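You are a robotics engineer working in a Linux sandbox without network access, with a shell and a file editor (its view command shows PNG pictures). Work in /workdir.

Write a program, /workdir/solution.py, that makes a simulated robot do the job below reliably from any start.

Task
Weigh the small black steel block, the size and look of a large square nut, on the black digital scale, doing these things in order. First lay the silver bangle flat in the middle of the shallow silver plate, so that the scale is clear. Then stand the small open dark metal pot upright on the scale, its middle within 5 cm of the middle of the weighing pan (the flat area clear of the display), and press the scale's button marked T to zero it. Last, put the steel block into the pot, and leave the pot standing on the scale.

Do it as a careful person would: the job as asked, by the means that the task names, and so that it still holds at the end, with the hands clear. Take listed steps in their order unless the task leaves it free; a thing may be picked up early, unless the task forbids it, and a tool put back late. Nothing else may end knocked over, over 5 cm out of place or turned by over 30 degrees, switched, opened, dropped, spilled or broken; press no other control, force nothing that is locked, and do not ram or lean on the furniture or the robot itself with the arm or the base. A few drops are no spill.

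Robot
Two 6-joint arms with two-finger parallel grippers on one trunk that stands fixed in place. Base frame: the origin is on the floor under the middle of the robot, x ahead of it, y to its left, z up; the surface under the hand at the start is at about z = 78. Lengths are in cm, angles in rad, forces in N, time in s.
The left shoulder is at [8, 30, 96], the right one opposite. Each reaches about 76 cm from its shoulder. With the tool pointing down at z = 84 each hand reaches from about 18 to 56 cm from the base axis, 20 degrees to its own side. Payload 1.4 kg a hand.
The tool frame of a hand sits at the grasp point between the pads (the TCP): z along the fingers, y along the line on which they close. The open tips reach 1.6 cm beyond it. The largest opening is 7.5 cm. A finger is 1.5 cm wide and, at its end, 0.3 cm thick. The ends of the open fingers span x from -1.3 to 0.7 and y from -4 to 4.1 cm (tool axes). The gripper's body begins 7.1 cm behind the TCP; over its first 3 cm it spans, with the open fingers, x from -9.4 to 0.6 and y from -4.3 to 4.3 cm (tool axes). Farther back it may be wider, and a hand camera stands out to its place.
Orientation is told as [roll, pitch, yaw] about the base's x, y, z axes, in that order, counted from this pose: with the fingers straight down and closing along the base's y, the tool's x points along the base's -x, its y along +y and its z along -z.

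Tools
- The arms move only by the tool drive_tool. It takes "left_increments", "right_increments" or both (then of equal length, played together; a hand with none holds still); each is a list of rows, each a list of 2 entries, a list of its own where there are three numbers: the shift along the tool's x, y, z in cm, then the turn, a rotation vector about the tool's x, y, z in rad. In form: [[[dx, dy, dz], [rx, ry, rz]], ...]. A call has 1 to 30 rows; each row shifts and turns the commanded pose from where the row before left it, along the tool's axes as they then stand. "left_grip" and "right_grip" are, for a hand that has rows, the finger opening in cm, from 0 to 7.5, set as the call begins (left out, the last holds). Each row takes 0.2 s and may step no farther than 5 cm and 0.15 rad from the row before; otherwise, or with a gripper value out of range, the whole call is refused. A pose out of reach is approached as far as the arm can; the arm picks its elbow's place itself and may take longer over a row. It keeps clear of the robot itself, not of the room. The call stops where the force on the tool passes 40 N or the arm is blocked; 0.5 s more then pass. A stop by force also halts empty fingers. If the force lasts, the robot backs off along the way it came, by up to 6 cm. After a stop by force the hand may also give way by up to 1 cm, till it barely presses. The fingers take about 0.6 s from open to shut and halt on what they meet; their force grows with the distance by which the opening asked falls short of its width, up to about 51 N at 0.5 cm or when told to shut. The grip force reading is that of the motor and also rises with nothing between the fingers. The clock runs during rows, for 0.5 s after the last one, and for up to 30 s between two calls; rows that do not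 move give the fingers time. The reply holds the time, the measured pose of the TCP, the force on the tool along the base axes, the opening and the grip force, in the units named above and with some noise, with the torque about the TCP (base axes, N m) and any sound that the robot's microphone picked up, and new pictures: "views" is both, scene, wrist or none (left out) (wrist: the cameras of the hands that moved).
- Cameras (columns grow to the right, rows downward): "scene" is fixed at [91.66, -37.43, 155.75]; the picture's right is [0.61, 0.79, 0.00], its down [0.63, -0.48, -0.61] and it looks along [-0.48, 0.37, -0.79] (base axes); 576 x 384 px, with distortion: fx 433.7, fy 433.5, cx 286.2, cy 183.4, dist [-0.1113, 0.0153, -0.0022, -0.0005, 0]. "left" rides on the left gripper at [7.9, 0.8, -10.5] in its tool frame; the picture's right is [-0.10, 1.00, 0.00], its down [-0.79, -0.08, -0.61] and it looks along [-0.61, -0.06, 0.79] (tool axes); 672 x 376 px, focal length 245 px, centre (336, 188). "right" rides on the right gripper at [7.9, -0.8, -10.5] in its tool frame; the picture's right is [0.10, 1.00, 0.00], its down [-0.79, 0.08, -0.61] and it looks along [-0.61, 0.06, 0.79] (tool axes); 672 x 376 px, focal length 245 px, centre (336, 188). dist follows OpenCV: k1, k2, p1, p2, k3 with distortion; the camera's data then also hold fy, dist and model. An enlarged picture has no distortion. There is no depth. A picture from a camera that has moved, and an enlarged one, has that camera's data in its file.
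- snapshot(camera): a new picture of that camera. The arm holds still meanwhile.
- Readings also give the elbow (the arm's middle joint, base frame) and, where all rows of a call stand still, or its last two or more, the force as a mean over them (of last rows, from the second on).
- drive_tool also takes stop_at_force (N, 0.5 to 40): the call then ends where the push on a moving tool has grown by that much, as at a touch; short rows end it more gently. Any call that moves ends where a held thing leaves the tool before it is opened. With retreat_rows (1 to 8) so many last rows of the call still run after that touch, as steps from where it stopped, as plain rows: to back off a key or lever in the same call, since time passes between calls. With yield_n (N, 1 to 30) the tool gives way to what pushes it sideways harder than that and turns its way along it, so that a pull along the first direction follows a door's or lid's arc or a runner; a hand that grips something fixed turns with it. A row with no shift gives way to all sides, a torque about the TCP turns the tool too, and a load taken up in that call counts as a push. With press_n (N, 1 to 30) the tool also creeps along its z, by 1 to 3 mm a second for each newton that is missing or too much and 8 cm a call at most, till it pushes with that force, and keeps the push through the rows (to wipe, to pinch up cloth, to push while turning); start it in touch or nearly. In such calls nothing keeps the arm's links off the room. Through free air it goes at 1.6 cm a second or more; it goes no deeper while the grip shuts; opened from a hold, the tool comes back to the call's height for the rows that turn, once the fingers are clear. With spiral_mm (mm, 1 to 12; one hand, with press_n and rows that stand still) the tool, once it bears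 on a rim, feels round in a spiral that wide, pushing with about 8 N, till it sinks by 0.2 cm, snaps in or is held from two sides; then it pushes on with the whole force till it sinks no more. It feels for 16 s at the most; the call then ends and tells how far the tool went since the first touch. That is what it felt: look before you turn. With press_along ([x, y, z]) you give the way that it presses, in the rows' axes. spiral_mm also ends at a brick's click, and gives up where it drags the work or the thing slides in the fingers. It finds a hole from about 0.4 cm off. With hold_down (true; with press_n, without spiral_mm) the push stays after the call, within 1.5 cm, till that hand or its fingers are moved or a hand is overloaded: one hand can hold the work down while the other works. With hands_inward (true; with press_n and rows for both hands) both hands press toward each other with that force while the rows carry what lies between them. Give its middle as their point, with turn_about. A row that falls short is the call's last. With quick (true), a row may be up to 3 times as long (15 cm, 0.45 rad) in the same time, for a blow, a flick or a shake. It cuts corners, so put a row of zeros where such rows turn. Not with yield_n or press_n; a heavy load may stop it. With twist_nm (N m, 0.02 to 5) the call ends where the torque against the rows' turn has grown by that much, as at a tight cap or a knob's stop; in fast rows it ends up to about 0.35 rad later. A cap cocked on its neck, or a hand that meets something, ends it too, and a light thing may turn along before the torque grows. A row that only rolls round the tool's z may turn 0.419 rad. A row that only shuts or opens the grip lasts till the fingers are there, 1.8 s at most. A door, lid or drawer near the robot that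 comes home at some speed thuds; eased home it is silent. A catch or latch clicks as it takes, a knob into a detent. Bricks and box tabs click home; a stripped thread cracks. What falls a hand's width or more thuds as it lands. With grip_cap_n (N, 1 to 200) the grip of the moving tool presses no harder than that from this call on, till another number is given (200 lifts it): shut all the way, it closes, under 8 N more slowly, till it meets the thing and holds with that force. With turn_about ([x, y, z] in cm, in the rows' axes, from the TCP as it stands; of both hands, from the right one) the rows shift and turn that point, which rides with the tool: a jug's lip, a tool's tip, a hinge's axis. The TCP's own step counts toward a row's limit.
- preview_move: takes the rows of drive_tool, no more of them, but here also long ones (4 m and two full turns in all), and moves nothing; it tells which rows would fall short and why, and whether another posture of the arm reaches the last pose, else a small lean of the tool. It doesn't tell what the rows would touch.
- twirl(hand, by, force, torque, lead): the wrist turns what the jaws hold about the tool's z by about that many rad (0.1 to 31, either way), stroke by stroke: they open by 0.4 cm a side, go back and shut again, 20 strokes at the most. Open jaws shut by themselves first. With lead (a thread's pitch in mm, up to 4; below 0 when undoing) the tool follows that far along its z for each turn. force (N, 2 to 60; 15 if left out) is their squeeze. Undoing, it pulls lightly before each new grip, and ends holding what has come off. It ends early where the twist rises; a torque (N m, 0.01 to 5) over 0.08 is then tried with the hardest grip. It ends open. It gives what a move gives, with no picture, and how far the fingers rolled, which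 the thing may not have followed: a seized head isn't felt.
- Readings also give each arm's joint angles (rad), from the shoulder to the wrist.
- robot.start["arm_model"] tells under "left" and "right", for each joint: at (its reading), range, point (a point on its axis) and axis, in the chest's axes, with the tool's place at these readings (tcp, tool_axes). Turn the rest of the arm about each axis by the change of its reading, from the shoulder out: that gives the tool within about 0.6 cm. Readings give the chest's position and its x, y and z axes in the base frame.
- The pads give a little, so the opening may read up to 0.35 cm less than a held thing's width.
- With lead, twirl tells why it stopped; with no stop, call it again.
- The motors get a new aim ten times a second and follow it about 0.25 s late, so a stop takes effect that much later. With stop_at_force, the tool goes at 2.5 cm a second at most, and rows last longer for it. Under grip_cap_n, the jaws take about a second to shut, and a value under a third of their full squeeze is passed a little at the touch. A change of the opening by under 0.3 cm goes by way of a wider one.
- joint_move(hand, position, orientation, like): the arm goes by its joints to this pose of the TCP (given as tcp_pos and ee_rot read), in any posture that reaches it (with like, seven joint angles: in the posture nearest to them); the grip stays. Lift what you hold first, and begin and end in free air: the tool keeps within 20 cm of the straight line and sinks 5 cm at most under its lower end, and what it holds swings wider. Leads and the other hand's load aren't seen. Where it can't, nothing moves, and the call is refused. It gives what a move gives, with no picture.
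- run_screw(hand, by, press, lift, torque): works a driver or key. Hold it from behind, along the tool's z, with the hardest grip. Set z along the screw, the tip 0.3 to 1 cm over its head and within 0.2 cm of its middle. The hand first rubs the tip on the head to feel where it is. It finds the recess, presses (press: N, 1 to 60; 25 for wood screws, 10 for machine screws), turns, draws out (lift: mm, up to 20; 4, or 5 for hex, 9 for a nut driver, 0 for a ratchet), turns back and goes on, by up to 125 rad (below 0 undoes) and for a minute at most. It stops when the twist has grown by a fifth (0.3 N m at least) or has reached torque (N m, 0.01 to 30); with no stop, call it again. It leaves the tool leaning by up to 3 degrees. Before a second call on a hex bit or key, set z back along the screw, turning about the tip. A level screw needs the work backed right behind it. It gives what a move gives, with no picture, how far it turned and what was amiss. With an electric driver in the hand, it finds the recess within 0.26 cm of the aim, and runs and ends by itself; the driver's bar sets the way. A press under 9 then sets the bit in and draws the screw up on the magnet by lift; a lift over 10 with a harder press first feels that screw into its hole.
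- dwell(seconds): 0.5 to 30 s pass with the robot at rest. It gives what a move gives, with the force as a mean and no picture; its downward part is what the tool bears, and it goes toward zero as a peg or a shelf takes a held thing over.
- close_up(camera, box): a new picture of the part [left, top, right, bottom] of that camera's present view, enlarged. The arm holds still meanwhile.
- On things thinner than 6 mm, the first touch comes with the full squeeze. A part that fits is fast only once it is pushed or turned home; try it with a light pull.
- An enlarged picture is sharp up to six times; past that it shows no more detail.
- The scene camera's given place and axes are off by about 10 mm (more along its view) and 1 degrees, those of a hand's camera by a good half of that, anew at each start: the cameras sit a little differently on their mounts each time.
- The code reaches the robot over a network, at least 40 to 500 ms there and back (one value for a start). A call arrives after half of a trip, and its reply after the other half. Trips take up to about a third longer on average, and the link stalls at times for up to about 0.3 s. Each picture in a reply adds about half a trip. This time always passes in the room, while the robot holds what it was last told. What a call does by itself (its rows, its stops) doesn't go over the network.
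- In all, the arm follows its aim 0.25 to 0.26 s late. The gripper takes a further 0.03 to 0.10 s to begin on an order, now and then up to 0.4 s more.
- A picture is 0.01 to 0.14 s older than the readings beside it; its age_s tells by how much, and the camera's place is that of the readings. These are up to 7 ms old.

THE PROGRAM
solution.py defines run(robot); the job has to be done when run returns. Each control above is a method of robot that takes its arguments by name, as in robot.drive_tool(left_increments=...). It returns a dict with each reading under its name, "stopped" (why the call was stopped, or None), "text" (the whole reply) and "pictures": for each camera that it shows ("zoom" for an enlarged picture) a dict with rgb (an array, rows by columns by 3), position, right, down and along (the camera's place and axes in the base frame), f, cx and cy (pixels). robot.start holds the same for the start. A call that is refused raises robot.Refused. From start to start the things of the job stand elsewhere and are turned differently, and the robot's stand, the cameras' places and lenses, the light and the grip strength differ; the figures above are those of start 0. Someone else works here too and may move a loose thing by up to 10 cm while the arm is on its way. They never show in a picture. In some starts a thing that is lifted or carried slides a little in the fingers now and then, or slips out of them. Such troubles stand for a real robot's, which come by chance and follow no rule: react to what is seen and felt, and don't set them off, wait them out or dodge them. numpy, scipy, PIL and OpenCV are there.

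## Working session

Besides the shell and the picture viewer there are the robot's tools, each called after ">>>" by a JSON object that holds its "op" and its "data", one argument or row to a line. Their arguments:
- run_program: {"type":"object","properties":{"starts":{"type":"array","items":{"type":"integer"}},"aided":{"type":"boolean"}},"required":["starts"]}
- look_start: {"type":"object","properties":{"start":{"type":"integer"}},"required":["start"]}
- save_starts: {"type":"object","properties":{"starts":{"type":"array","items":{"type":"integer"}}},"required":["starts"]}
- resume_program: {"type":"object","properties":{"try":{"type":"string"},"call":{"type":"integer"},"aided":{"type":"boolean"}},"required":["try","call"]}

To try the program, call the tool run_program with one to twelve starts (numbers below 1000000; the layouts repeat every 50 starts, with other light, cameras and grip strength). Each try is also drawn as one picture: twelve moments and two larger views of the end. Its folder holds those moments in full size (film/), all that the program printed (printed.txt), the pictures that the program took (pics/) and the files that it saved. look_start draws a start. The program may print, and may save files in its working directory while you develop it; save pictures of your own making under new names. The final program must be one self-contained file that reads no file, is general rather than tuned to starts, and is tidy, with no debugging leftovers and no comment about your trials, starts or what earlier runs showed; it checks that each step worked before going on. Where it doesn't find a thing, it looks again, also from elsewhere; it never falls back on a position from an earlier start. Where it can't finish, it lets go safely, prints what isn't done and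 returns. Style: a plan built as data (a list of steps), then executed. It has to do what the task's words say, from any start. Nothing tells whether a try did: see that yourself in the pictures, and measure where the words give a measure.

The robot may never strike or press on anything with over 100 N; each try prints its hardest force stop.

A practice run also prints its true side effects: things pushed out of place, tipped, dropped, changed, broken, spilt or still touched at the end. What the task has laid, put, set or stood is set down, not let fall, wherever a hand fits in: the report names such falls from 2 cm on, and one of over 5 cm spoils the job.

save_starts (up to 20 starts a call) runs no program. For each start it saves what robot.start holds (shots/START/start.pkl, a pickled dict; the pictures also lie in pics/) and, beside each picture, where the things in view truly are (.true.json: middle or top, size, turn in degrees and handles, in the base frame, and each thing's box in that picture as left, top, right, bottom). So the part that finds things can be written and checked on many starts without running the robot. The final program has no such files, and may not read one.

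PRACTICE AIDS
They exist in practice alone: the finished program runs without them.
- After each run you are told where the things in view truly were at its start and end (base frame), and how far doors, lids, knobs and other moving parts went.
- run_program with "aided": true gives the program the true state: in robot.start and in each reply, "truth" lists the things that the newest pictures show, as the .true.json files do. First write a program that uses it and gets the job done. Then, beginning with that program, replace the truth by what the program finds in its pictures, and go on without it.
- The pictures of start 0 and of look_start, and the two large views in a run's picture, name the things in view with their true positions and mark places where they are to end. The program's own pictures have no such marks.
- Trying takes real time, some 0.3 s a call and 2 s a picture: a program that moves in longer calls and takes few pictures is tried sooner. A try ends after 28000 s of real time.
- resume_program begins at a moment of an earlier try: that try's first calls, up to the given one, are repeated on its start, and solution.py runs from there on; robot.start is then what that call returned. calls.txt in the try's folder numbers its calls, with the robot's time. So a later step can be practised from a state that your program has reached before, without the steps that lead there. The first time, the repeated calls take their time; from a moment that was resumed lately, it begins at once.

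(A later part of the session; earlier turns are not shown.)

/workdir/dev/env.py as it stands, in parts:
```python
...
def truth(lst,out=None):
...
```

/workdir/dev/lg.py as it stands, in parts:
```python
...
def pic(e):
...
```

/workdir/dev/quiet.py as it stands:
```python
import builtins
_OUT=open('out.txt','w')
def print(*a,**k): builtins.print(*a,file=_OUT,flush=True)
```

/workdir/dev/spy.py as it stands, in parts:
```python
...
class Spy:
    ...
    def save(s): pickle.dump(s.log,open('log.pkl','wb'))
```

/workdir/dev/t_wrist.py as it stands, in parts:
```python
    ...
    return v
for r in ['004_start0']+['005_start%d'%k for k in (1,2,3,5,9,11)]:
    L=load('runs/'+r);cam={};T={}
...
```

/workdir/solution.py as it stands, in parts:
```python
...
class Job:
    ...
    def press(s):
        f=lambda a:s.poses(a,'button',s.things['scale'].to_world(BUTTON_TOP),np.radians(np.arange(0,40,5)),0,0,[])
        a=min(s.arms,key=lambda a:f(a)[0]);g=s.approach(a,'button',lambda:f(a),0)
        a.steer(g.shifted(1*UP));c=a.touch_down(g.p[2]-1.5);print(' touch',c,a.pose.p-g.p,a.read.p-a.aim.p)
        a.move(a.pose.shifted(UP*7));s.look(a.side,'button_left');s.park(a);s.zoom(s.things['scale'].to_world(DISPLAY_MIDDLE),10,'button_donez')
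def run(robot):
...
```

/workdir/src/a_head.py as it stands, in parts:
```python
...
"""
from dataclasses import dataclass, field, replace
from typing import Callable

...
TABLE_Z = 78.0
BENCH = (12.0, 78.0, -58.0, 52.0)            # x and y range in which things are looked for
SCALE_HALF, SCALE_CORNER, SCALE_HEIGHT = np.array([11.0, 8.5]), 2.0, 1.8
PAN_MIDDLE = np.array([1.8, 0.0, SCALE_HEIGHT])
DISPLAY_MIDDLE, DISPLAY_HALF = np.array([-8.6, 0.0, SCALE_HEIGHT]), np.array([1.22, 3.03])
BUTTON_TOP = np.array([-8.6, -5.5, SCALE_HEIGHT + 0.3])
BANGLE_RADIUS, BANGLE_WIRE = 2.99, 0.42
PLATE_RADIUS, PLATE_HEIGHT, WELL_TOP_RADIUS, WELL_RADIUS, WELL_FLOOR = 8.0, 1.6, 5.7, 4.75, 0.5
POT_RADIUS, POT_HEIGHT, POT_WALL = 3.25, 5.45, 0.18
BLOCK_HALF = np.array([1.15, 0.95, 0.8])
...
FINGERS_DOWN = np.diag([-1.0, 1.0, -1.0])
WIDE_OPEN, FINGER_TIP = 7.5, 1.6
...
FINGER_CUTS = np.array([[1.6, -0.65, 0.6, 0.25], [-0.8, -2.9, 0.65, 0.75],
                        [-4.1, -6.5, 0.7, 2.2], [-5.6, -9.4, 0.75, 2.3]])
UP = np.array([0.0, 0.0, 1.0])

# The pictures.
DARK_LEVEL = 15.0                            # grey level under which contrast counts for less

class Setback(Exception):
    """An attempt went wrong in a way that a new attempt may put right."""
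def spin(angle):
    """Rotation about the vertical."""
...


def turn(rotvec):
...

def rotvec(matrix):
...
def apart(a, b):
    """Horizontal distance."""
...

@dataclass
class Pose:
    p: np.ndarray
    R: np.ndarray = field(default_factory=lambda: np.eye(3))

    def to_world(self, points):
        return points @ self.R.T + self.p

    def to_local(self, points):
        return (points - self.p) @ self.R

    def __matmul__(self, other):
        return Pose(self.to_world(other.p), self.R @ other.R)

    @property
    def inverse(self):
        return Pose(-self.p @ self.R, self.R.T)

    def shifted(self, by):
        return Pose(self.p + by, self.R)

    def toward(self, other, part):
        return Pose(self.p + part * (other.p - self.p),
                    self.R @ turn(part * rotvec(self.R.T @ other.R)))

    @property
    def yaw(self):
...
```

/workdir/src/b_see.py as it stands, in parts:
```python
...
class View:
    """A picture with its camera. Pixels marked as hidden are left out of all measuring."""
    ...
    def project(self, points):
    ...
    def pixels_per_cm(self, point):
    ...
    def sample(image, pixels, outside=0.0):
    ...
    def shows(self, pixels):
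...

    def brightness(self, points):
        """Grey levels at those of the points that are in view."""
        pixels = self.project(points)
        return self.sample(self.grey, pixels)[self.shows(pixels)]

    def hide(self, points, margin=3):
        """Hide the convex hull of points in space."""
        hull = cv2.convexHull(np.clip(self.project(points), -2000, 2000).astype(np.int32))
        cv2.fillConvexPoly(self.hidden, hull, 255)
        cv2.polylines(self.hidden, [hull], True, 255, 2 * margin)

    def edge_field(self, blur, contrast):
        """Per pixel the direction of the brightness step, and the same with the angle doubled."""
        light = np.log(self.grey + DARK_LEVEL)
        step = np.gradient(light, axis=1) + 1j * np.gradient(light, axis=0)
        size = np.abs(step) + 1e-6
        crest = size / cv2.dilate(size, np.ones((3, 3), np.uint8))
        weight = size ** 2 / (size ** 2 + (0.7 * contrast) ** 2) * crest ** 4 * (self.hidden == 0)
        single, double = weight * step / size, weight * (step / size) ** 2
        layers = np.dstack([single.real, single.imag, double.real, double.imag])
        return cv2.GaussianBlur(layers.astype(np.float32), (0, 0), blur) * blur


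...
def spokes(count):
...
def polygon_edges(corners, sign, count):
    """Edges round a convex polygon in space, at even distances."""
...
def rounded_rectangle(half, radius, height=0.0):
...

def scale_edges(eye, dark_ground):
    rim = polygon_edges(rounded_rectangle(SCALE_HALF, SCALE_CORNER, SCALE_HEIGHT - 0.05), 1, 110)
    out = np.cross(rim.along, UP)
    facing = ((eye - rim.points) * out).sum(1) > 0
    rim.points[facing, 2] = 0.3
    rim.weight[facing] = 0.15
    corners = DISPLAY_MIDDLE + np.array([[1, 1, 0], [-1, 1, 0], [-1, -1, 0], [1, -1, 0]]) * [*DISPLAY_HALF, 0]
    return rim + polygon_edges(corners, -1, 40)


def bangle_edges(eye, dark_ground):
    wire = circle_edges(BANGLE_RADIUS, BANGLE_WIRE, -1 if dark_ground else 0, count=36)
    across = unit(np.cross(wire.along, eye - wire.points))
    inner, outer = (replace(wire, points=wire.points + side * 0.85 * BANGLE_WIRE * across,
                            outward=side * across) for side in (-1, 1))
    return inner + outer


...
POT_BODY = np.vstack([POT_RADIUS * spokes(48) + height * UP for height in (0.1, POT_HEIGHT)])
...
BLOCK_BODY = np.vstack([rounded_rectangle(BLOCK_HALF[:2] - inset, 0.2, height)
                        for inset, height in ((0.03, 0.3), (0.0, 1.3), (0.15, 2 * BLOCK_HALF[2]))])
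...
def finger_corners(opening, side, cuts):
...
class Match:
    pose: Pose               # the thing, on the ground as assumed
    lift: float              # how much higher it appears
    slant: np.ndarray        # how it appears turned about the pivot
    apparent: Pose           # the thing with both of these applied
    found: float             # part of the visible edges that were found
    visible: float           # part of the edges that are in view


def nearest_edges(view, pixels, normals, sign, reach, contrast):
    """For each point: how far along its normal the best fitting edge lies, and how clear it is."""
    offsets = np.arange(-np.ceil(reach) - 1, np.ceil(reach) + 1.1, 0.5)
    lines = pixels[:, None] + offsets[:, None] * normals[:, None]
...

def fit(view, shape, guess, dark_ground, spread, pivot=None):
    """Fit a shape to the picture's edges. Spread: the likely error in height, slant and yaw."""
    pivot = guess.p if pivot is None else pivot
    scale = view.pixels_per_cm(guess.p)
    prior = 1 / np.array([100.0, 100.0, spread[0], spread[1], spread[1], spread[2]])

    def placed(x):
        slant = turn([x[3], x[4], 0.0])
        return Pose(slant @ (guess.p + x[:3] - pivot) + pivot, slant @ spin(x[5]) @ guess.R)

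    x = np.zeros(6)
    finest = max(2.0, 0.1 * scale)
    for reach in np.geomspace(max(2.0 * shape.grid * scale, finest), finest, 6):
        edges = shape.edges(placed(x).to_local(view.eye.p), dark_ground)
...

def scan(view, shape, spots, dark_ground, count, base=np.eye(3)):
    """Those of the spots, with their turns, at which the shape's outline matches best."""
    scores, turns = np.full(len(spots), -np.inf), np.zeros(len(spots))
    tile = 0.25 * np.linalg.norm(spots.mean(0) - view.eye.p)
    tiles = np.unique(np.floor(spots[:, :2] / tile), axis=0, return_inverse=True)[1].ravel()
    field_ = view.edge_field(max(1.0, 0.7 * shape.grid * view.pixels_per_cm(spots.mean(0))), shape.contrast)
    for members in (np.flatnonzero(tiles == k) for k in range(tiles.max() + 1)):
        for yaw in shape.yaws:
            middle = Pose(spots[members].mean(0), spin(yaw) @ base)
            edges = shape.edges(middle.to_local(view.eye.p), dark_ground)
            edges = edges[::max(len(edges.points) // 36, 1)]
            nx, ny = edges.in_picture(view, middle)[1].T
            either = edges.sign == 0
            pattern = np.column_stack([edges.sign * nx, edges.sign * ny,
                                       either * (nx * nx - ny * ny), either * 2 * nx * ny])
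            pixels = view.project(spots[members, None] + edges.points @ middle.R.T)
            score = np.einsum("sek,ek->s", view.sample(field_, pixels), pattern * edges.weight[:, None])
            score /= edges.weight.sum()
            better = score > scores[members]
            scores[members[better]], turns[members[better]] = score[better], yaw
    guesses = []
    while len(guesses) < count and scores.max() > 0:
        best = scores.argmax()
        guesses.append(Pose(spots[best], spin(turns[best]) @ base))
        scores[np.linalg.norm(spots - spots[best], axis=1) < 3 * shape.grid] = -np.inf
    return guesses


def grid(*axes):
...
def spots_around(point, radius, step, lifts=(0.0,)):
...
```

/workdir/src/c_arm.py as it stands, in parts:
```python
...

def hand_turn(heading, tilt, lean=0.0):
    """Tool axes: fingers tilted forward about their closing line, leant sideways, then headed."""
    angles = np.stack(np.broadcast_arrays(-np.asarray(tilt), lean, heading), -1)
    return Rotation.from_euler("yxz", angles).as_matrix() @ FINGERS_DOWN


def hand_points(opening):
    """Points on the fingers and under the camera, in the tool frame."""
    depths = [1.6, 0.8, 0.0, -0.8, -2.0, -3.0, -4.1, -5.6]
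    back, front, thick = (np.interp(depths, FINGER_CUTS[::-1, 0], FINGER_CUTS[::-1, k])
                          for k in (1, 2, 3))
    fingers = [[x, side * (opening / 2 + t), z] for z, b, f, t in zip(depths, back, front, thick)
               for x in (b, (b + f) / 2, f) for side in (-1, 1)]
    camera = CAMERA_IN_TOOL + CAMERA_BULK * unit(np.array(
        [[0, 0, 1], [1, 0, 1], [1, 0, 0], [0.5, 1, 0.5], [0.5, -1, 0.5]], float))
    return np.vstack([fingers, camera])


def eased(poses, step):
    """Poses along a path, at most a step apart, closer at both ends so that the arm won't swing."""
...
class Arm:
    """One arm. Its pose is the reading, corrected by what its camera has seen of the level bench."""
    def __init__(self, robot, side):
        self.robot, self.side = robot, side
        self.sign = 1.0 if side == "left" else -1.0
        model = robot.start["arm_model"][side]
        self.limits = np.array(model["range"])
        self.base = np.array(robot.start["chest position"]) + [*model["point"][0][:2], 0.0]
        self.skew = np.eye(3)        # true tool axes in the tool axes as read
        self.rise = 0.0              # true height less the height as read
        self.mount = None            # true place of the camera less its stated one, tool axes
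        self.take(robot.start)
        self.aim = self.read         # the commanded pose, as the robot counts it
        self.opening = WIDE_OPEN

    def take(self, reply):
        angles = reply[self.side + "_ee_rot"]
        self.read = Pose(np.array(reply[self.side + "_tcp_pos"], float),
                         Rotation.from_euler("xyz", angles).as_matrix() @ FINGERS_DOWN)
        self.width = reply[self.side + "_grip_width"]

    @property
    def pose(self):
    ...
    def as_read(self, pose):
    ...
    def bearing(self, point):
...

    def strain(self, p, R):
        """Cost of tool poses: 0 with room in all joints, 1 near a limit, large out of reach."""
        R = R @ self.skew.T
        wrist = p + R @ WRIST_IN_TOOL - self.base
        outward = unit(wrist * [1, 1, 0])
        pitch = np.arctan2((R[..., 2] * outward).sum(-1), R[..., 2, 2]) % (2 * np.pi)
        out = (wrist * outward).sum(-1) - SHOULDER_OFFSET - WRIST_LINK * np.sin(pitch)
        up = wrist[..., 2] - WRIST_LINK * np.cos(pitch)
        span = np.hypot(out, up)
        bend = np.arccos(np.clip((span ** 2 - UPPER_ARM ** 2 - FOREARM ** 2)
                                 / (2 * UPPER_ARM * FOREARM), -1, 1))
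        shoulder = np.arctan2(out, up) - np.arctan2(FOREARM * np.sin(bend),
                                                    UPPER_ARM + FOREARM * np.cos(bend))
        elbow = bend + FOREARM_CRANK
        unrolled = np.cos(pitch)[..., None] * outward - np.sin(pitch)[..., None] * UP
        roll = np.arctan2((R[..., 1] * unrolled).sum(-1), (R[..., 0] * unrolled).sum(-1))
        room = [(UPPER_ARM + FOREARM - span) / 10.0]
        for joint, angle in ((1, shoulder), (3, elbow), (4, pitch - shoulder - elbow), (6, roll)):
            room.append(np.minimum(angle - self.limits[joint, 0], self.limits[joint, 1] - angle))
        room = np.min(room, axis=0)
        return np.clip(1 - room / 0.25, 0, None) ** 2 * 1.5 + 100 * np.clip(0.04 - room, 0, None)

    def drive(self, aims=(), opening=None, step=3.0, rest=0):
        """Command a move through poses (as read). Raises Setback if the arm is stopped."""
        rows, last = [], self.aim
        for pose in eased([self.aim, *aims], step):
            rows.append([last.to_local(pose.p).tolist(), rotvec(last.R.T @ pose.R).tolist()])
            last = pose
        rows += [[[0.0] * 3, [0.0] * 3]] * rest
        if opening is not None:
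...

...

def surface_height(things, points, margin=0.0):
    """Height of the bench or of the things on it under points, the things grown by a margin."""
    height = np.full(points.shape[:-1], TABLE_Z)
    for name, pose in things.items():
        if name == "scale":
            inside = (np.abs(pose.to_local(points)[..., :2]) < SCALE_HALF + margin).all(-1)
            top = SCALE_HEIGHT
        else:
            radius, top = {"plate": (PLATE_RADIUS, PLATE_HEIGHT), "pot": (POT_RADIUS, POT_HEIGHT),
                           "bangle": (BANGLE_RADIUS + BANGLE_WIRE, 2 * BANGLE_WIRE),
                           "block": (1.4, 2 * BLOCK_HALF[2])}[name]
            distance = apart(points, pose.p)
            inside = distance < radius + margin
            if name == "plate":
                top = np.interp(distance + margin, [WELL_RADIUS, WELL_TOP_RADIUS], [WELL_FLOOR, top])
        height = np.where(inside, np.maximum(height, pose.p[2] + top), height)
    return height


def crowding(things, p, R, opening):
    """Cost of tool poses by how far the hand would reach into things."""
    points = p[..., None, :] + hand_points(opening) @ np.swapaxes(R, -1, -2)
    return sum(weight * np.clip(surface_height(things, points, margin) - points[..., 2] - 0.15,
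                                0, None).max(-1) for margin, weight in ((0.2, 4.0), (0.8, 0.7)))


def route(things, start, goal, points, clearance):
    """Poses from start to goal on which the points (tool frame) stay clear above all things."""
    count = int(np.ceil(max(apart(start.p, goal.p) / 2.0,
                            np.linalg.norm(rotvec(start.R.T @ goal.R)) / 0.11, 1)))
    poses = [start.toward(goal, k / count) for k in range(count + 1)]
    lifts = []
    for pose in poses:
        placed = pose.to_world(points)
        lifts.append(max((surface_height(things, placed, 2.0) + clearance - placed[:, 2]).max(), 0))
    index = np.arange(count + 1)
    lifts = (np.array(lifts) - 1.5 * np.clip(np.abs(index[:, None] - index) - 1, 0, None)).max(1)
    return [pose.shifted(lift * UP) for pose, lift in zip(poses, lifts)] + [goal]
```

```bash
cd /workdir && python3 - <<'E'
s=open('src/a_head.py').read()
s=s.replace('''from dataclasses import dataclass, field, replace
''','''from collections import Counter
from copy import copy
from dataclasses import dataclass, field, replace
''')
s=s.replace('''BENCH = (12.0, 78.0, -58.0, 52.0)            # x and y range in which things are looked for
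''','''BENCH_MIDDLE, BENCH_RADIUS = np.array([30.0, 0.0, TABLE_Z]), 58.0    # where things are looked for
BENCH_NEAREST, BENCH_FARTHEST = 12.0, 80.0
''')
s=s.replace("PLATE_RADIUS, PLATE_HEIGHT, WELL_TOP_RADIUS, WELL_RADIUS, WELL_FLOOR = 8.0, 1.6, 5.7, 4.75, 0.5","PLATE_RADIUS, PLATE_HEIGHT, WELL_TOP_RADIUS, WELL_RADIUS, WELL_FLOOR = 7.9, 1.45, 5.6, 4.7, 0.5")
s=s.replace("POT_RADIUS, POT_HEIGHT, POT_WALL = 3.25, 5.45, 0.18","POT_RADIUS, POT_HEIGHT, POT_WALL, POT_FLOOR = 3.25, 5.45, 0.18, 0.4")
s=s.replace('''UP = np.array([0.0, 0.0, 1.0])

# The pictures.
''','''FINGER_MIDLINE = np.array([0.37, 0.0, 0.93])  # halfway between a finger's two slanting edges
UP = np.array([0.0, 0.0, 1.0])

# The pictures.
ZERO_TEXT = 1.78                             # "0 g" reaches less far from the display's middle
''')
open('src/a_head.py','w').write(s)

s=open('src/b_see.py').read()
a=s.index('    def hide(self');b=s.index('    def edge_field')
s=s[:a]+'''    def without(self, *bodies):
        """The same view with convex bodies, given by points in space, hidden."""
        view = copy(self)
        view.hidden = self.hidden.copy()
        for points in bodies:
            hull = cv2.convexHull(np.clip(self.project(points), -2000, 2000).astype(np.int32))
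            cv2.fillConvexPoly(view.hidden, hull, 255)
            cv2.polylines(view.hidden, [hull], True, 255, 4)
        return view

'''+s[b:]
a=s.index('    def brightness');b=s.index('    def without')
s=s[:a]+s[b:]
s=s.replace('''def scale_edges(eye, dark_ground):
    rim = polygon_edges(rounded_rectangle(SCALE_HALF, SCALE_CORNER, SCALE_HEIGHT - 0.05), 1, 110)
''','''SCALE_TOP = rounded_rectangle(SCALE_HALF, SCALE_CORNER, SCALE_HEIGHT - 0.05)
DISPLAY = DISPLAY_MIDDLE + np.array([[1, 1, 0], [-1, 1, 0], [-1, -1, 0], [1, -1, 0]]) * [*DISPLAY_HALF, 0]


def scale_edges(eye, dark_ground):
    rim = polygon_edges(SCALE_TOP, 1, 110)
''')
s=s.replace('''    corners = DISPLAY_MIDDLE + np.array([[1, 1, 0], [-1, 1, 0], [-1, -1, 0], [1, -1, 0]]) * [*DISPLAY_HALF, 0]
    return rim + polygon_edges(corners, -1, 40)
''','''    return rim + polygon_edges(DISPLAY, -1, 40)
''')
s=s.replace('''def bangle_edges(''','''BANGLE_BODY = np.vstack([(BANGLE_RADIUS + BANGLE_WIRE) * spokes(12) + height * UP
                         for height in (0.0, 2 * BANGLE_WIRE)])


def bangle_edges(''')
a=s.index('@dataclass\nclass Shape');b=s.index('@dataclass\nclass Match')
s=s[:a]+'''@dataclass
class Shape:
    edges: Callable          # (eye in the thing's frame, on dark ground) -> Edges
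    size: float              # half its width
    grid: float              # step of the search
    contrast: float          # relative change of brightness per pixel that makes a clear edge
    enough: float            # part of the edges in view that must be found
    spread: tuple            # how far its look may correct the hand: height, slant
    supports: tuple = ()     # what it may rest on, other than the bench
    yaws: tuple = (0.0,)     # turns to be searched


SHAPES = {
    "scale": Shape(scale_edges, 14.0, 1.0, 0.08, 0.65, (1.0, 0.05), (),
                   tuple(np.radians(np.arange(-90, 90, 7.5)))),
    "plate": Shape(plate_edges, 8.0, 0.5, 0.025, 0.55, (0.3, 0.005)),
    "pot": Shape(pot_edges, 5.0, 0.4, 0.06, 0.6, (0.5, 0.02), ("scale",)),
    "bangle": Shape(bangle_edges, 3.5, 0.25, 0.05, 0.55, (0.1, 0.002), ("scale", "plate")),
    "block": Shape(block_edges, 1.5, 0.2, 0.1, 0.7, (0.3, 0.002), ("scale", "plate"),
                   tuple(np.radians(np.arange(0, 180, 30)))),
}
FINGERS = Shape(finger_edges, 4.0, 0.2, 0.1, 0.8, (5.0, 0.005))


'''+s[b:]
s=s.replace('''    visible: float           # part of the edges that are in view
''','''    visible: float           # part of the edges that are in view

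    @property
    def merit(self):
        return self.found * min(self.visible / 0.4, 1.0) * (0.9 + 0.1 * self.visible)
''')
s=s.replace('''def fit(view, shape, guess, dark_ground, spread, pivot=None):
    """Fit a shape to the picture's edges. Spread: the likely error in height, slant and yaw."""
    pivot = guess.p if pivot is None else pivot
    scale = view.pixels_per_cm(guess.p)
    prior = 1 / np.array([100.0, 100.0, spread[0], spread[1], spread[1], spread[2]])
''','''def fit(view, shape, guess, dark_ground, pivot):
    """Fit a shape to the picture's edges. With a pivot, the camera may be off in height and slant."""
    height, slant = (0.001, 0.001) if pivot is None else shape.spread
    prior = 1 / np.array([100.0, 100.0, height, slant, slant, 3.0 if len(shape.yaws) > 1 else 0.005])
    pivot = guess.p if pivot is None else pivot
    scale = view.pixels_per_cm(guess.p)
''')
s=s.replace('''        slant = turn([x[3], x[4], 0.0])
        return Pose(slant @ (guess.p + x[:3] - pivot) + pivot, slant @ spin(x[5]) @ guess.R)
''','''        tipped = turn([x[3], x[4], 0.0])
        return Pose(tipped @ (guess.p + x[:3] - pivot) + pivot, tipped @ spin(x[5]) @ guess.R)
''')
s=s.replace("def scan(view, shape, spots, dark_ground, count, base=np.eye(3)):","def scan(view, shape, spots, dark_ground, count):").replace("spin(yaw) @ base","spin(yaw)").replace("spin(turns[best]) @ base","spin(turns[best])")
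s=s.replace("< 3 * shape.grid] = -np.inf","< max(0.3 * shape.size, 0.8)] = -np.inf")
s+='''

def surface_height(things, points, margin=0.0):
    """Height of the bench or of the things on it under points, the things grown by a margin."""
    height = np.full(points.shape[:-1], TABLE_Z)
    for name, pose in things.items():
        if name == "scale":
            inside = (np.abs(pose.to_local(points)[..., :2]) < SCALE_HALF + margin).all(-1)
            top = SCALE_HEIGHT
        else:
            radius, top = {"plate": (PLATE_RADIUS, PLATE_HEIGHT), "pot": (POT_RADIUS, POT_HEIGHT),
                           "bangle": (BANGLE_RADIUS + BANGLE_WIRE, 2 * BANGLE_WIRE),
                           "block": (1.4, 2 * BLOCK_HALF[2])}[name]
            distance = apart(points, pose.p)
            inside = distance < radius + margin
            if name == "plate":
                top = np.interp(distance + margin, [WELL_RADIUS, WELL_TOP_RADIUS], [WELL_FLOOR, top])
        height = np.where(inside, np.maximum(height, pose.p[2] + top), height)
    return height


def search(view, name, things, around, radius, pivot=None, count=4):
    """Matches for a thing within a radius, the best first. The other things are taken as known."""
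    shape = SHAPES[name]
    supports = {other: things[other] for other in shape.supports if other in things}
    spots = spots_around(around, radius, max(shape.grid, 1.3 / view.pixels_per_cm(around)))
    spots[:, 2] = surface_height(supports, spots)
    pixels = view.project(spots)
    spots = spots[((pixels > -40) & (pixels < np.add(view.grey.shape[::-1], 40))).all(1)
                  & (spots[:, 0] > BENCH_NEAREST) & (spots[:, 0] < BENCH_FARTHEST)]
    if name != "pot" and "pot" in things:
        view = view.without(things["pot"].to_world(POT_BODY))
    views = {False: view, True: view}
    if name == "block" and "scale" in things:
        views = {False: view.without(things["scale"].to_world(SCALE_TOP)),
                 True: view.without(things["scale"].to_world(np.vstack([DISPLAY, BUTTON_TOP])))}
    on_scale = spots[:, 2] > TABLE_Z + SCALE_HEIGHT - 0.1
    matches = [fit(views[dark], shape, guess, dark, pivot)
               for dark in (False, True) if (on_scale == dark).any()
               for guess in scan(views[dark], shape, spots[on_scale == dark], dark, count)]
    return sorted(matches, key=lambda match: -match.merit)


def best_match(view, name, things, around, radius, pivot=None):
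    matches = search(view, name, things, around, radius, pivot)
    return matches[0] if matches and matches[0].merit > SHAPES[name].enough else None


def shows_zero(view, scale):
    """Whether the display's centred text is as short as "0 g". None where it cannot be read."""
    x, y = np.meshgrid(*(np.arange(0.25 - half, half - 0.2, 0.08) for half in DISPLAY_HALF), indexing="ij")
    pixels = view.project(scale.to_world(DISPLAY_MIDDLE + np.dstack([x, y, 0 * x])))
    grey = view.sample(view.grey, pixels)
    ink = (1 - grey / (cv2.morphologyEx(grey, cv2.MORPH_CLOSE, np.ones((13, 13))) + 1)).max(0)
    if not view.shows(pixels).all() or ink.max() < 0.15:
        return None
    text = y[0, ink > 0.4 * ink.max()]
    if abs(text[0] + text[-1]) > 0.8:
        return None
    return bool(text[-1] - text[0] < 2 * ZERO_TEXT)
'''
open('src/b_see.py','w').write(s)

s=open('src/c_arm.py').read()
a=s.index('def surface_height');b=s.index('def crowding')
s=s[:a]+s[b:]
s=s.replace('''def hand_turn(heading, tilt, lean=0.0):
    """Tool axes: fingers tilted forward about their closing line, leant sideways, then headed."""
    angles = np.stack(np.broadcast_arrays(-np.asarray(tilt), lean, heading), -1)
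    return Rotation.from_euler("yxz", angles).as_matrix() @ FINGERS_DOWN
''','''def hand_turn(heading, tilt):
    """Tool axes: the fingers tilted forward about their closing line, then turned to a heading."""
    return Rotation.from_euler("yz", np.stack([-tilt, heading], -1)).as_matrix() @ FINGERS_DOWN
''')
s=s.replace('''        self.mount = None            # true place of the camera less its stated one, tool axes
''','''        self.camera = None           # the camera in the tool frame, once measured
        self.levelled = False
        self.load = None             # name of the thing in the fingers
''')
s=s.replace('''        self.take(robot.start)
''','''        self.heard = []
        self.take(robot.start)
''')
s=s.replace('''        self.width = reply[self.side + "_grip_width"]
''','''        self.width = reply[self.side + "_grip_width"]
        self.heard.append(reply.get("heard", ""))
''')
a=s.index('    def drive(self');b=s.index('def crowding')
s=s[:a]+'''    def rows(self, aims):
        return [[a.to_local(b.p).tolist(), rotvec(a.R.T @ b.R).tolist()]
                for a, b in zip([self.aim, *aims], aims)]

    def can_reach(self, *poses):
        rows = self.rows([self.as_read(pose) for pose in poses])
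        return "would fall short" not in self.robot.preview_move(**{self.side + "_increments": rows})["text"]

    def call(self, aims, **options):
        """One call through poses as read. Raises Setback if the arm is stopped or falls short."""
        reply = self.robot.drive_tool(**{self.side + "_increments": self.rows(aims)}, **options)
        self.take(reply)
        trouble = reply["stopped"] or ("out of reach" if "out of reach" in reply["text"] else None)
        self.aim = self.read if trouble else aims[-1]
        if trouble:
            raise Setback(f"{self.side} arm: {trouble}")
        return reply

    def drive(self, aims, step):
        path = list(eased([self.aim, *aims], step))
        for first in range(0, len(path), 30):
            self.call(path[first:first + 30])

    def grip(self, opening):
        self.opening = float(np.clip(opening, 0.0, WIDE_OPEN))
        self.call([self.aim] * 4, **{self.side + "_grip": self.opening})

    def picture(self):
        return self.call([self.aim], views="wrist")["pictures"][self.side]

    def nudge(self, shift):
        self.drive([self.aim.shifted(shift)], 1.0)

    def follow(self, poses, step):
        """Move through poses, aiming as much higher as the arm hangs under its command now."""
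        sag = max(self.aim.p[2] - self.read.p[2], 0.0)
        self.drive([self.as_read(pose).shifted(sag * UP) for pose in poses], step)

    def steer(self, goal, within=0.25):
        """Move to a nearby pose in free air and make up for the lag of the soft joints."""
        wanted, gain = self.as_read(goal), 1.0
        for _ in range(7):
            miss = wanted.p - self.read.p
            self.drive([Pose(self.aim.p + gain * miss, wanted.R)], 1.5)
            left = np.linalg.norm(wanted.p - self.read.p)
            if left < within or np.linalg.norm(self.aim.p - self.read.p) > 4.0:
                break
            gain = min(2 * gain, 1.0 / left) if left > 0.7 * np.linalg.norm(miss) and left < 1 else 1.0
        if left > 1.2:
            raise Setback(f"the {self.side} arm stays {left:.1f} cm short of its goal")

    def feel(self, goal, beyond, way=-UP):
        """Creep along a line to the goal and a little beyond. True if the hand met something."""
        push = -0.5
        while (goal.p - self.pose.p) @ way > 0.15 - beyond:
            before, miss = self.read.p, goal.p - self.pose.p
            self.nudge(0.3 * way + (0.5 if push <= 0 else 0.0) * (miss - (miss @ way) * way))
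            moved = (self.read.p - before) @ way
            push = 0.0 if moved > 0.22 else push + 0.3 - moved
            if push > 0.65:
                self.nudge(-push * way)
                return True
        return False


'''+s[b:]
open('src/c_arm.py','w').write(s)
E
cat > src/d_job.py <<'E'
# ---------------------------------------------------------------------------------------------
# Knowing where things are
# ---------------------------------------------------------------------------------------------

@dataclass
class Hold:
    """How the fingers meet a thing."""
    opening: float           # while approaching
    tilt: float              # preferred tilt of the fingers
    pad: tuple               # the tool point that goes over the grasp
    tip_height: float        # of the fingertips over the thing's foot
    hover: float             # height over the grasp from which the last look is taken
    offcentre: float = 0.0   # of the grasp, along the closing line
    widths: tuple = ()       # range of the opening with the thing well held
    slack: float = 0.0       # how far the fingers open to let go
    body: np.ndarray = None  # points on the thing


HOLDS = {
    "bangle": Hold(2.8, 0.15, (-0.1, 0.0, 1.2), 0.0, 2.2, BANGLE_RADIUS, (0.3, 1.2), 1.3, BANGLE_BODY),
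    "pot": Hold(WIDE_OPEN, 0.3, (-0.4, 0.0, 0.3), 2.0, 4.2, 0.0, (6.1, 7.0), 1.5, POT_BODY),
    "block": Hold(4.4, 0.3, (-0.1, 0.0, 1.2), 0.0, 2.8, 0.0, (1.3, 2.6), 0.5, BLOCK_BODY),
    "button": Hold(0.0, 0.1, (0.0, 0.0, FINGER_TIP), 0.0, 1.8),
}
BLOCK_GRIP_HEIGHT = 0.7      # the block is held high, so that it reaches deep into the pot
TILTS = np.radians(np.arange(0.0, 51.0, 3.0))
HEADINGS = np.radians(np.arange(-105.0, 106.0, 7.5))
SEARCH_POSTS = ((35.0, 15.0), (55.0, 20.0), (45.0, -5.0), (35.0, -25.0), (55.0, -30.0), (30.0, 35.0))


def hand_place(hold, point, R, side):
    """Where the TCP is when a hand with these axes meets a thing whose foot is at the point."""
    lowest = FINGER_TIP * -R[..., 2, 2] + 0.6 * np.abs(R[..., 2, 0])
    return (point - (R @ hold.pad) * [1, 1, 0] + np.multiply.outer(lowest + hold.tip_height, UP)
            + (np.asarray(side) * hold.offcentre)[..., None] * R[..., 1])


class Bench:
    """The things on the bench, and the cameras and arms that find them."""

    def __init__(self, robot):
        self.robot = robot
        self.arms = [Arm(robot, side) for side in ("left", "right")]
        self.things = {}
        self.scene_error = np.zeros(3)       # of the fixed camera, as told by the hands' cameras
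        self.scene = View(robot.start["pictures"]["scene"])

    def others(self, *names):
        return {name: pose for name, pose in self.things.items() if name not in names}

    # Moves between the things.

    def travel(self, arm, goal):
        """Move the empty hand over all things to the goal."""
        arm.follow(route(self.things, arm.pose, goal, hand_points(arm.opening), 3.5), 3.5)

    def park(self, arm, heading=0.0, tilt=0.0):
        goal = Pose(arm.base * [1, 1, 0] + [16.0, 4.0 * arm.sign, TABLE_Z + 22.0],
                    hand_turn(np.array(heading * arm.sign), np.array(tilt)))
        if np.linalg.norm(goal.p - arm.pose.p) > 3.0 or np.abs(goal.R - arm.pose.R).max() > 0.15:
            self.travel(arm, goal)

    def viewpoint(self, arm, point, distance):
        """The cost and the pose of a hand that points at a place from this distance or more."""
        tilt, back = grid(TILTS, [distance, distance + 5.0, distance + 10.0, distance + 16.0])
        R = hand_turn(np.full_like(tilt, arm.bearing(point)), tilt)
        p = point - back[:, None] * R[..., 2]
        cost = arm.strain(p, R) + arm.crossing(point) + (tilt / 0.5) ** 2 + 0.2 * (back - distance)
        return cost.min(), Pose(p[cost.argmin()], R[cost.argmin()])

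    # The fixed camera.

    def scene_view(self, point=None, size=0.0):
        """A new picture of the whole scene, or an enlarged one round a point."""
        if point is None:
            view = View(self.robot.snapshot(camera="scene")["pictures"]["scene"])
        else:
            whole = np.array(self.scene.grey.shape[::-1])
            half = whole * np.clip(size * self.scene.pixels_per_cm(point) / whole[1], 1 / 12, 1 / 2)
            middle = np.clip(self.scene.project(point + self.scene_error), half, whole - half)
            box = [int(edge) for edge in np.r_[middle - half, middle + half]]
            view = View(self.robot.close_up(camera="scene", box=box)["pictures"]["zoom"])
        view.eye = view.eye.shifted(-self.scene_error)
        return view

    def enlarged_match(self, name, point, radius):
        view = self.scene_view(point, SHAPES[name].size + radius + 1.0)
        return best_match(view, name, self.things, point, radius)

    def spot(self, name):
        """Look for a thing with the fixed camera: first where it was, then all over the bench."""
        match = name in self.things and self.enlarged_match(name, self.things[name].p, 3.0)
        if not match:
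            guesses = []
            for rough in search(self.scene_view(), name, self.things, BENCH_MIDDLE, BENCH_RADIUS, count=8):
                if rough.merit > 0.7 * SHAPES[name].enough and all(apart(rough.pose.p, p) > 3 for p in guesses):
                    guesses.append(rough.pose.p)
            matches = [self.enlarged_match(name, guess, 3.0) for guess in guesses[:3]]
            match = max(filter(None, matches), key=lambda match: match.merit, default=None)
        if match:
            self.things[name] = match.pose
        return bool(match)

    # The hands' cameras.

    def measure_mount(self, arm):
        """Find where the camera sits on the hand, from the sight of its own fingertips."""
        arm.grip(WIDE_OPEN)
        spots = spots_around(np.zeros(3), 2.0, FINGERS.grid, np.arange(-2.0, 2.1, FINGERS.grid))
        results = []
        for heading, tilt in ((0.0, 0.3), (0.0, 0.0), (-0.4, 0.45), (0.3, 0.45), (-0.4, 0.15)):
            self.park(arm, heading, tilt)
            view = View(arm.picture())
            view.eye = arm.read.inverse @ view.eye
            results += [(match.merit, match.apparent.inverse @ view.eye) for match in
                        (fit(view, FINGERS, guess, False, guess.p)
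                         for guess in scan(view, FINGERS, spots, False, 3))]
            merit, camera = max(results, key=lambda result: result[0])
            if merit > FINGERS.enough:
                break
        arm.camera = camera

    def hand_view(self, arm):
        """A new picture from the hand, with the hand and its load hidden."""
        view = View(arm.picture())
        view.eye = arm.pose @ arm.camera
        bodies = [finger_corners(arm.width, side, FINGER_CUTS) for side in (-1, 1)] + [GRIPPER_BODY]
        if arm.load and arm.load.name != "bangle":
            bodies.append(arm.load.points)
        return view.without(*(arm.pose.to_world(body) for body in bodies))

    def sight(self, arm, name, around=None, radius=13.0):
        """Measure a thing with the hand's camera. Its level pose also corrects the hand's own."""
        around = self.things[name].p if around is None else around
        match = best_match(self.hand_view(arm), name, self.things, around, radius, arm.pose.p)
        if match:
            self.things[name] = match.pose
            arm.rise -= match.lift
            arm.skew = arm.read.R.T @ turn(-match.slant) @ arm.pose.R
        return bool(match)

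    def prepare(self, arm):
        """Before an arm's first work: measure its camera's mount, and level it on the scale."""
        if arm.camera is None:
            self.measure_mount(arm)
        if arm.levelled or "scale" not in self.things:
            return
        before = self.things["scale"].p
        for distance in (11.0, 17.0):
            self.travel(arm, self.viewpoint(arm, before + SCALE_HEIGHT * UP, distance)[1])
            arm.levelled = arm.levelled or self.sight(arm, "scale")
            if arm.levelled:
                break
        else:
            raise Setback(f"the {arm.side} hand does not see the scale")
        shift = self.things["scale"].p - before
        if not self.scene_error.any() and np.linalg.norm(shift) < 6.0:
            self.scene_error = -shift
            self.things.update({name: pose.shifted(shift) for name, pose in self.others("scale").items()})

    def look_over(self, name, point, distance, radius):
        """Look for a thing round a point with the hand that gets there more easily."""
        arm = min(self.arms, key=lambda arm: self.viewpoint(arm, point, distance)[0])
        self.prepare(arm)
        goal = self.viewpoint(arm, point, distance)[1]
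        if not arm.can_reach(goal):
            return False
        self.travel(arm, goal)
        found = self.sight(arm, name, point, radius) or self.spot(name)
        self.park(arm)
        return found

    def locate(self, name):
        """Find a thing with the fixed camera, or else with the hands from place to place."""
        if self.spot(name):
            return
        if name in self.things and self.look_over(name, self.things[name].p, 11.0, 15.0):
            return
        self.things.pop(name, None)
        if not any(self.look_over(name, np.array([*post, TABLE_Z]), 18.0, 22.0) for post in SEARCH_POSTS):
            raise Setback(f"the {name} is nowhere to be seen")

    def display_is_zero(self, arm=None):
        """Read the display, by the hand's camera if an arm is given. None if it cannot be read."""
        scale = self.things["scale"]
        view = self.hand_view(arm) if arm else self.scene_view(scale.p, SHAPES["scale"].size)
        match = best_match(view, "scale", self.things, scale.p, 3.0, arm.pose.p if arm else scale.p)
        return match and shows_zero(view, match.apparent)


# ---------------------------------------------------------------------------------------------
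# Handling
# ---------------------------------------------------------------------------------------------

@dataclass
class Load:
    name: str
    points: np.ndarray       # in the tool frame
    tilt: float              # of the fingers at the grasp
    side: float              # of the thing on which it is held
    origin: np.ndarray       # where it was taken from


@dataclass
class Stance:
    cost: float
    pose: Pose
    tilt: float
    side: float


class Job(Bench):
    def __init__(self, robot):
        super().__init__(robot)
        self.zeroed = False
        self.block_is_in = False

    def target(self, name):
        """The point at which a thing is to end, or at which the button is pressed."""
        support, point = {"bangle": ("plate", WELL_FLOOR * UP), "pot": ("scale", PAN_MIDDLE),
                          "button": ("scale", BUTTON_TOP), "block": ("pot", POT_FLOOR * UP)}[name]
        return self.things[support].to_world(point)

    # Choosing poses.

    def stances(self, arm, name, point, tilts=TILTS, sides=(1.0,), yaw=None, near=None):
        """Ways to meet a thing at a point, with the closing line along a side if a yaw is given."""
        hold = HOLDS[name]
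        if yaw is None:
            side, tilt, swing = grid(sides, tilts, HEADINGS)
            cost = 0.3 * swing ** 2
        else:
            side, tilt, quarter, askew = grid(sides, tilts, np.arange(4), [-0.2, 0.0, 0.2])
            swing = (yaw + quarter * np.pi / 2 + askew - arm.bearing(point) + np.pi) % (2 * np.pi) - np.pi
            cost = 0.3 * swing ** 2 + 0.4 * (quarter % 2) + 5.0 * np.abs(askew)
        R = hand_turn(arm.bearing(point) + swing, tilt)
        p = hand_place(hold, point, R, side)
        cost += (((tilt - hold.tilt) / 0.5) ** 2 + arm.crossing(point) + arm.strain(p, R)
                 + arm.strain(p + (hold.hover + 2.0) * UP, R)
                 + crowding(self.others(name), p, R, hold.opening))
        if near:
            cost += 0.5 * np.abs(R - near.R).max((1, 2)) + 0.1 * apart(p, near.p)
        return [Stance(cost[k], Pose(p[k], R[k]), tilt[k], side[k]) for k in np.argsort(cost)]

    def entries(self, arm):
        """Ways to hold the fingertips in the middle of the pot's mouth."""
        mouth = self.things["pot"].p + POT_HEIGHT * UP
        tilt, swing = grid(TILTS[3:14], HEADINGS)
        R = hand_turn(arm.bearing(mouth) + swing, tilt)
        p = mouth - FINGER_TIP * R[..., 2]
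        cost = (0.3 * swing ** 2 + ((tilt - np.arcsin(FINGER_MIDLINE[0])) / 0.2) ** 2 + arm.crossing(mouth)
                + sum(arm.strain(p + depth * R @ FINGER_MIDLINE, R) for depth in (-4.0, 4.0)))
        return [Stance(cost[k], Pose(p[k], R[k]), tilt[k], 1.0) for k in np.argsort(cost)]

    def placing(self, arm, name, tilt, side, point=None, near=None):
        """The best way to leave a thing at a point, by default at its target."""
        if name == "block" and point is None:
            return self.entries(arm)[0]
        point = self.target(name) if point is None else point
        return self.stances(arm, name, point, [tilt], [side], near=near)[0]

    def grasps(self, arm, name, near=None):
        """Grasps, the best first, each counted together with the placing that it allows."""
        thing = self.things[name]
        options = {}
        for grasp in self.stances(arm, name, thing.p, TILTS, (-1.0, 1.0) if name == "bangle" else (1.0,),
                                  thing.yaw if name == "block" else None, near):
            if (grasp.tilt, grasp.side) not in options:
                place = self.placing(arm, name, grasp.tilt, grasp.side)
                options[grasp.tilt, grasp.side] = replace(grasp, cost=grasp.cost + place.cost)
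        return sorted(options.values(), key=lambda grasp: grasp.cost)

    def choose_arm(self, options):
        """The arm with the best of the options (arm -> stances) that it can really reach."""
        ranked = sorted(((stance, arm) for arm in self.arms for stance in options(arm)[:3]),
                        key=lambda pair: pair[0].cost)
        for stance, arm in ranked:
            if arm.can_reach(stance.pose.shifted(6.0 * UP), stance.pose):
                return arm
        raise Setback("neither arm can get there")

    # Taking and leaving.

    def approach(self, arm, name, hold, plan):
        """Come to hover over a stance, looking at the thing from afar and then from close by."""
        self.prepare(arm)
        arm.grip(hold.opening)
        stance, close = plan(None), False
        for _ in range(6):
            if close:
                arm.steer(stance.pose.shifted(hold.hover * UP))
            else:
                self.travel(arm, stance.pose.shifted((hold.hover - 1.0) * UP - 5.5 * stance.pose.R[:, 2]))
            if not self.sight(arm, name):
                self.travel(arm, self.viewpoint(arm, self.things[name].p, 16.0)[1])
                if not self.sight(arm, name, radius=20.0):
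                    raise Setback(f"the {name} is not where it was")
                stance, close = plan(None), False
                continue
            before, stance = stance.pose, plan(stance.pose)
            settled = apart(before.p, stance.pose.p) < 1.5 and np.abs(before.R - stance.pose.R).max() < 0.3
            if close and settled:
                arm.steer(stance.pose.shifted(hold.hover * UP))
                return stance
            close = settled
        raise Setback(f"the {name} does not keep its place")

    def pick(self, arm, name):
        hold = HOLDS[name]
        grasp = self.approach(arm, name, hold, lambda near: self.grasps(arm, name, near)[0])
        arm.feel(grasp.pose, 0.0 if hold.tip_height else 1.5)
        if arm.pose.p[2] > grasp.pose.p[2] + 1.0:
            raise Setback(f"the fingers landed on the {name}")
        if name == "block":
            arm.rise += grasp.pose.p[2] - arm.pose.p[2]
            arm.steer(grasp.pose.shifted(BLOCK_GRIP_HEIGHT * UP), 0.2)
        arm.grip(0.0)
        if not hold.widths[0] < arm.width < hold.widths[1]:
            arm.grip(hold.opening)
            raise Setback(f"the fingers did not close well on the {name}")
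        thing = self.things[name]
        arm.load = Load(name, arm.pose.to_local(thing.to_world(hold.body)), grasp.tilt, grasp.side, thing.p)

    def haul(self, arm, goal):
        """Carry the load low over the things to the goal, in legs that allow for the arm's sag."""
        points = np.vstack([hand_points(arm.width), arm.load.points])
        poses = route(self.others(arm.load.name), arm.pose, goal, points, 1.6)
        arm.steer(poses[0], 0.6)
        for first in range(1, len(poses), 7):
            arm.follow(poses[first:first + 7], 2.0)
        self.check_load(arm)

    @staticmethod
    def check_load(arm):
        if arm.width < HOLDS[arm.load.name].widths[0]:
            raise Setback(f"the {arm.load.name} has slipped from the fingers")

    def bring(self, arm, support):
        """Carry the load to its target and measure the support there. Returns the placing."""
        load = arm.load
        place = self.placing(arm, load.name, load.tilt, load.side)
        for _ in range(4):
            self.haul(arm, place.pose.shifted(2.6 * UP))
            if not self.sight(arm, support) and not self.spot(support):
                raise Setback(f"the {support} is not where it was")
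            if load.name == "block" and not self.is_placed("pot", POT_LEEWAY):
                raise Setback("the pot has left the middle of the pan")
            before, place = place.pose, self.placing(arm, load.name, load.tilt, load.side, near=place.pose)
            if apart(before.p, place.pose.p) < 1.5:
                return place.pose
        raise Setback(f"the {support} does not keep its place")

    def release(self, arm, way=UP):
        """Let go and draw the fingers back along the way."""
        self.check_load(arm)
        hold = HOLDS[arm.load.name]
        arm.grip(arm.width + hold.slack)
        arm.load = None
        arm.drive([arm.aim.shifted((hold.hover + 3.0) * way)], 1.2)

    def set_down(self, arm, goal):
        name, points = arm.load.name, arm.load.points
        arm.steer(goal.shifted(2.0 * UP))
        if not arm.feel(goal, 2.0):
            raise Setback(f"the {name} met no ground")
        self.things[name] = Pose(arm.pose.to_world(points).mean(0) * [1, 1, 0])
        self.things[name].p[2] = surface_height(self.others(name), self.things[name].p)
        self.release(arm)

    def lower_into_pot(self, arm, entry):
        way = entry.R @ FINGER_MIDLINE
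        arm.steer(entry.shifted(-2.0 * way))
        arm.feel(entry.shifted(4.0 * way), 0.5, way)
        if (arm.pose.p - entry.p) @ way < 1.8:
            raise Setback("the fingers caught on the pot's rim")
        arm.nudge(-0.3 * way)
        self.release(arm, -way)
        self.block_is_in = True
        del self.things["block"]

    def clear_hand(self, arm):
        """Put back what the hand still holds, and take the hand away."""
        load = arm.load
        if load and arm.width > 0.2:
            try:
                goal = self.placing(arm, load.name, load.tilt, load.side, load.origin).pose
                self.haul(arm, goal.shifted(2.6 * UP))
                self.set_down(arm, goal)
            except Setback:
                if arm.width > 0.2:
                    arm.feel(Pose(arm.pose.p * [1, 1, 0] + TABLE_Z * UP), 0.0)
                    arm.grip(arm.width + HOLDS[load.name].slack)
        arm.load = None
        self.park(arm)

    # The steps' actions and checks.

    def carry(self, step):
        arm = self.choose_arm(lambda arm: self.grasps(arm, step.thing))
        self.pick(arm, step.thing)
        if step.thing == "pot" and not self.block_is_in:
            self.zeroed = False
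        goal = self.bring(arm, step.support)
        if step.thing == "block":
            self.lower_into_pot(arm, goal)
        else:
            self.set_down(arm, goal)

    def press(self, step):
        def presses(arm, near=None):
            return self.stances(arm, step.thing, self.target(step.thing), near=near)

        arm = self.choose_arm(presses)
        button = self.approach(arm, step.support, HOLDS[step.thing], lambda near: presses(arm, near)[0]).pose
        arm.heard.clear()
        arm.feel(button, 1.5)
        if "click" not in arm.heard:
            arm.nudge(-1.4 * UP)
        arm.drive([arm.as_read(button).shifted(UP - 6.0 * button.R[:, 2])], 1.5)
        self.robot.dwell(seconds=3.0)
        for reader in (arm, None):
            self.zeroed = self.display_is_zero(reader)
            if self.zeroed is not None:
                return
            self.park(arm)
        self.zeroed = "click" in arm.heard

    def is_placed(self, name, leeway):
        return apart(self.things[name].p, self.target(name)) < leeway

    def rests_on_support(self, step, leeway):
        return self.is_placed(step.thing, leeway)

    def is_zeroed(self, step, leeway):
        return self.zeroed

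    def is_weighed(self, step, leeway):
        return self.block_is_in

    def survey(self):
        for name in SHAPES:
            if name == "block" and self.block_is_in:
                self.block_is_in = not self.display_is_zero()
            if name != "block" or not self.block_is_in:
                self.locate(name)


# ---------------------------------------------------------------------------------------------
# The plan
# ---------------------------------------------------------------------------------------------

@dataclass(frozen=True)
class Step:
    words: str
    thing: str
    support: str
    action: Callable
    check: Callable
    aim: float = 0.0         # greatest distance from the target at which the step counts as done
    leeway: float = 0.0      # the same, once the next step has begun


POT_LEEWAY = 4.0
ATTEMPTS = 6

PLAN = [
    Step("lay the bangle flat in the middle of the plate", "bangle", "plate",
         Job.carry, Job.rests_on_support, 1.0, 1.8),
    Step("stand the pot on the middle of the weighing pan", "pot", "scale",
         Job.carry, Job.rests_on_support, 2.5, POT_LEEWAY),
    Step("press T to zero the scale", "button", "scale", Job.press, Job.is_zeroed),
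    Step("put the steel block into the pot", "block", "pot", Job.carry, Job.is_weighed),
]


def run(robot):
    """Carry out the first step that does not hold, and look again, until all of them hold."""
    job, attempts, done = Job(robot), Counter(), []
    step = PLAN[0]
    while True:
        try:
            for arm in job.arms:
                job.clear_hand(arm)
            job.survey()
            done = [each for each in PLAN if each.check(job, each, each.leeway if each in done else each.aim)]
            step = next((each for each in PLAN if each not in done), None)
            if step is None:
                print("Done: the block is in the pot on the zeroed scale.")
                return
            if attempts[step] >= ATTEMPTS:
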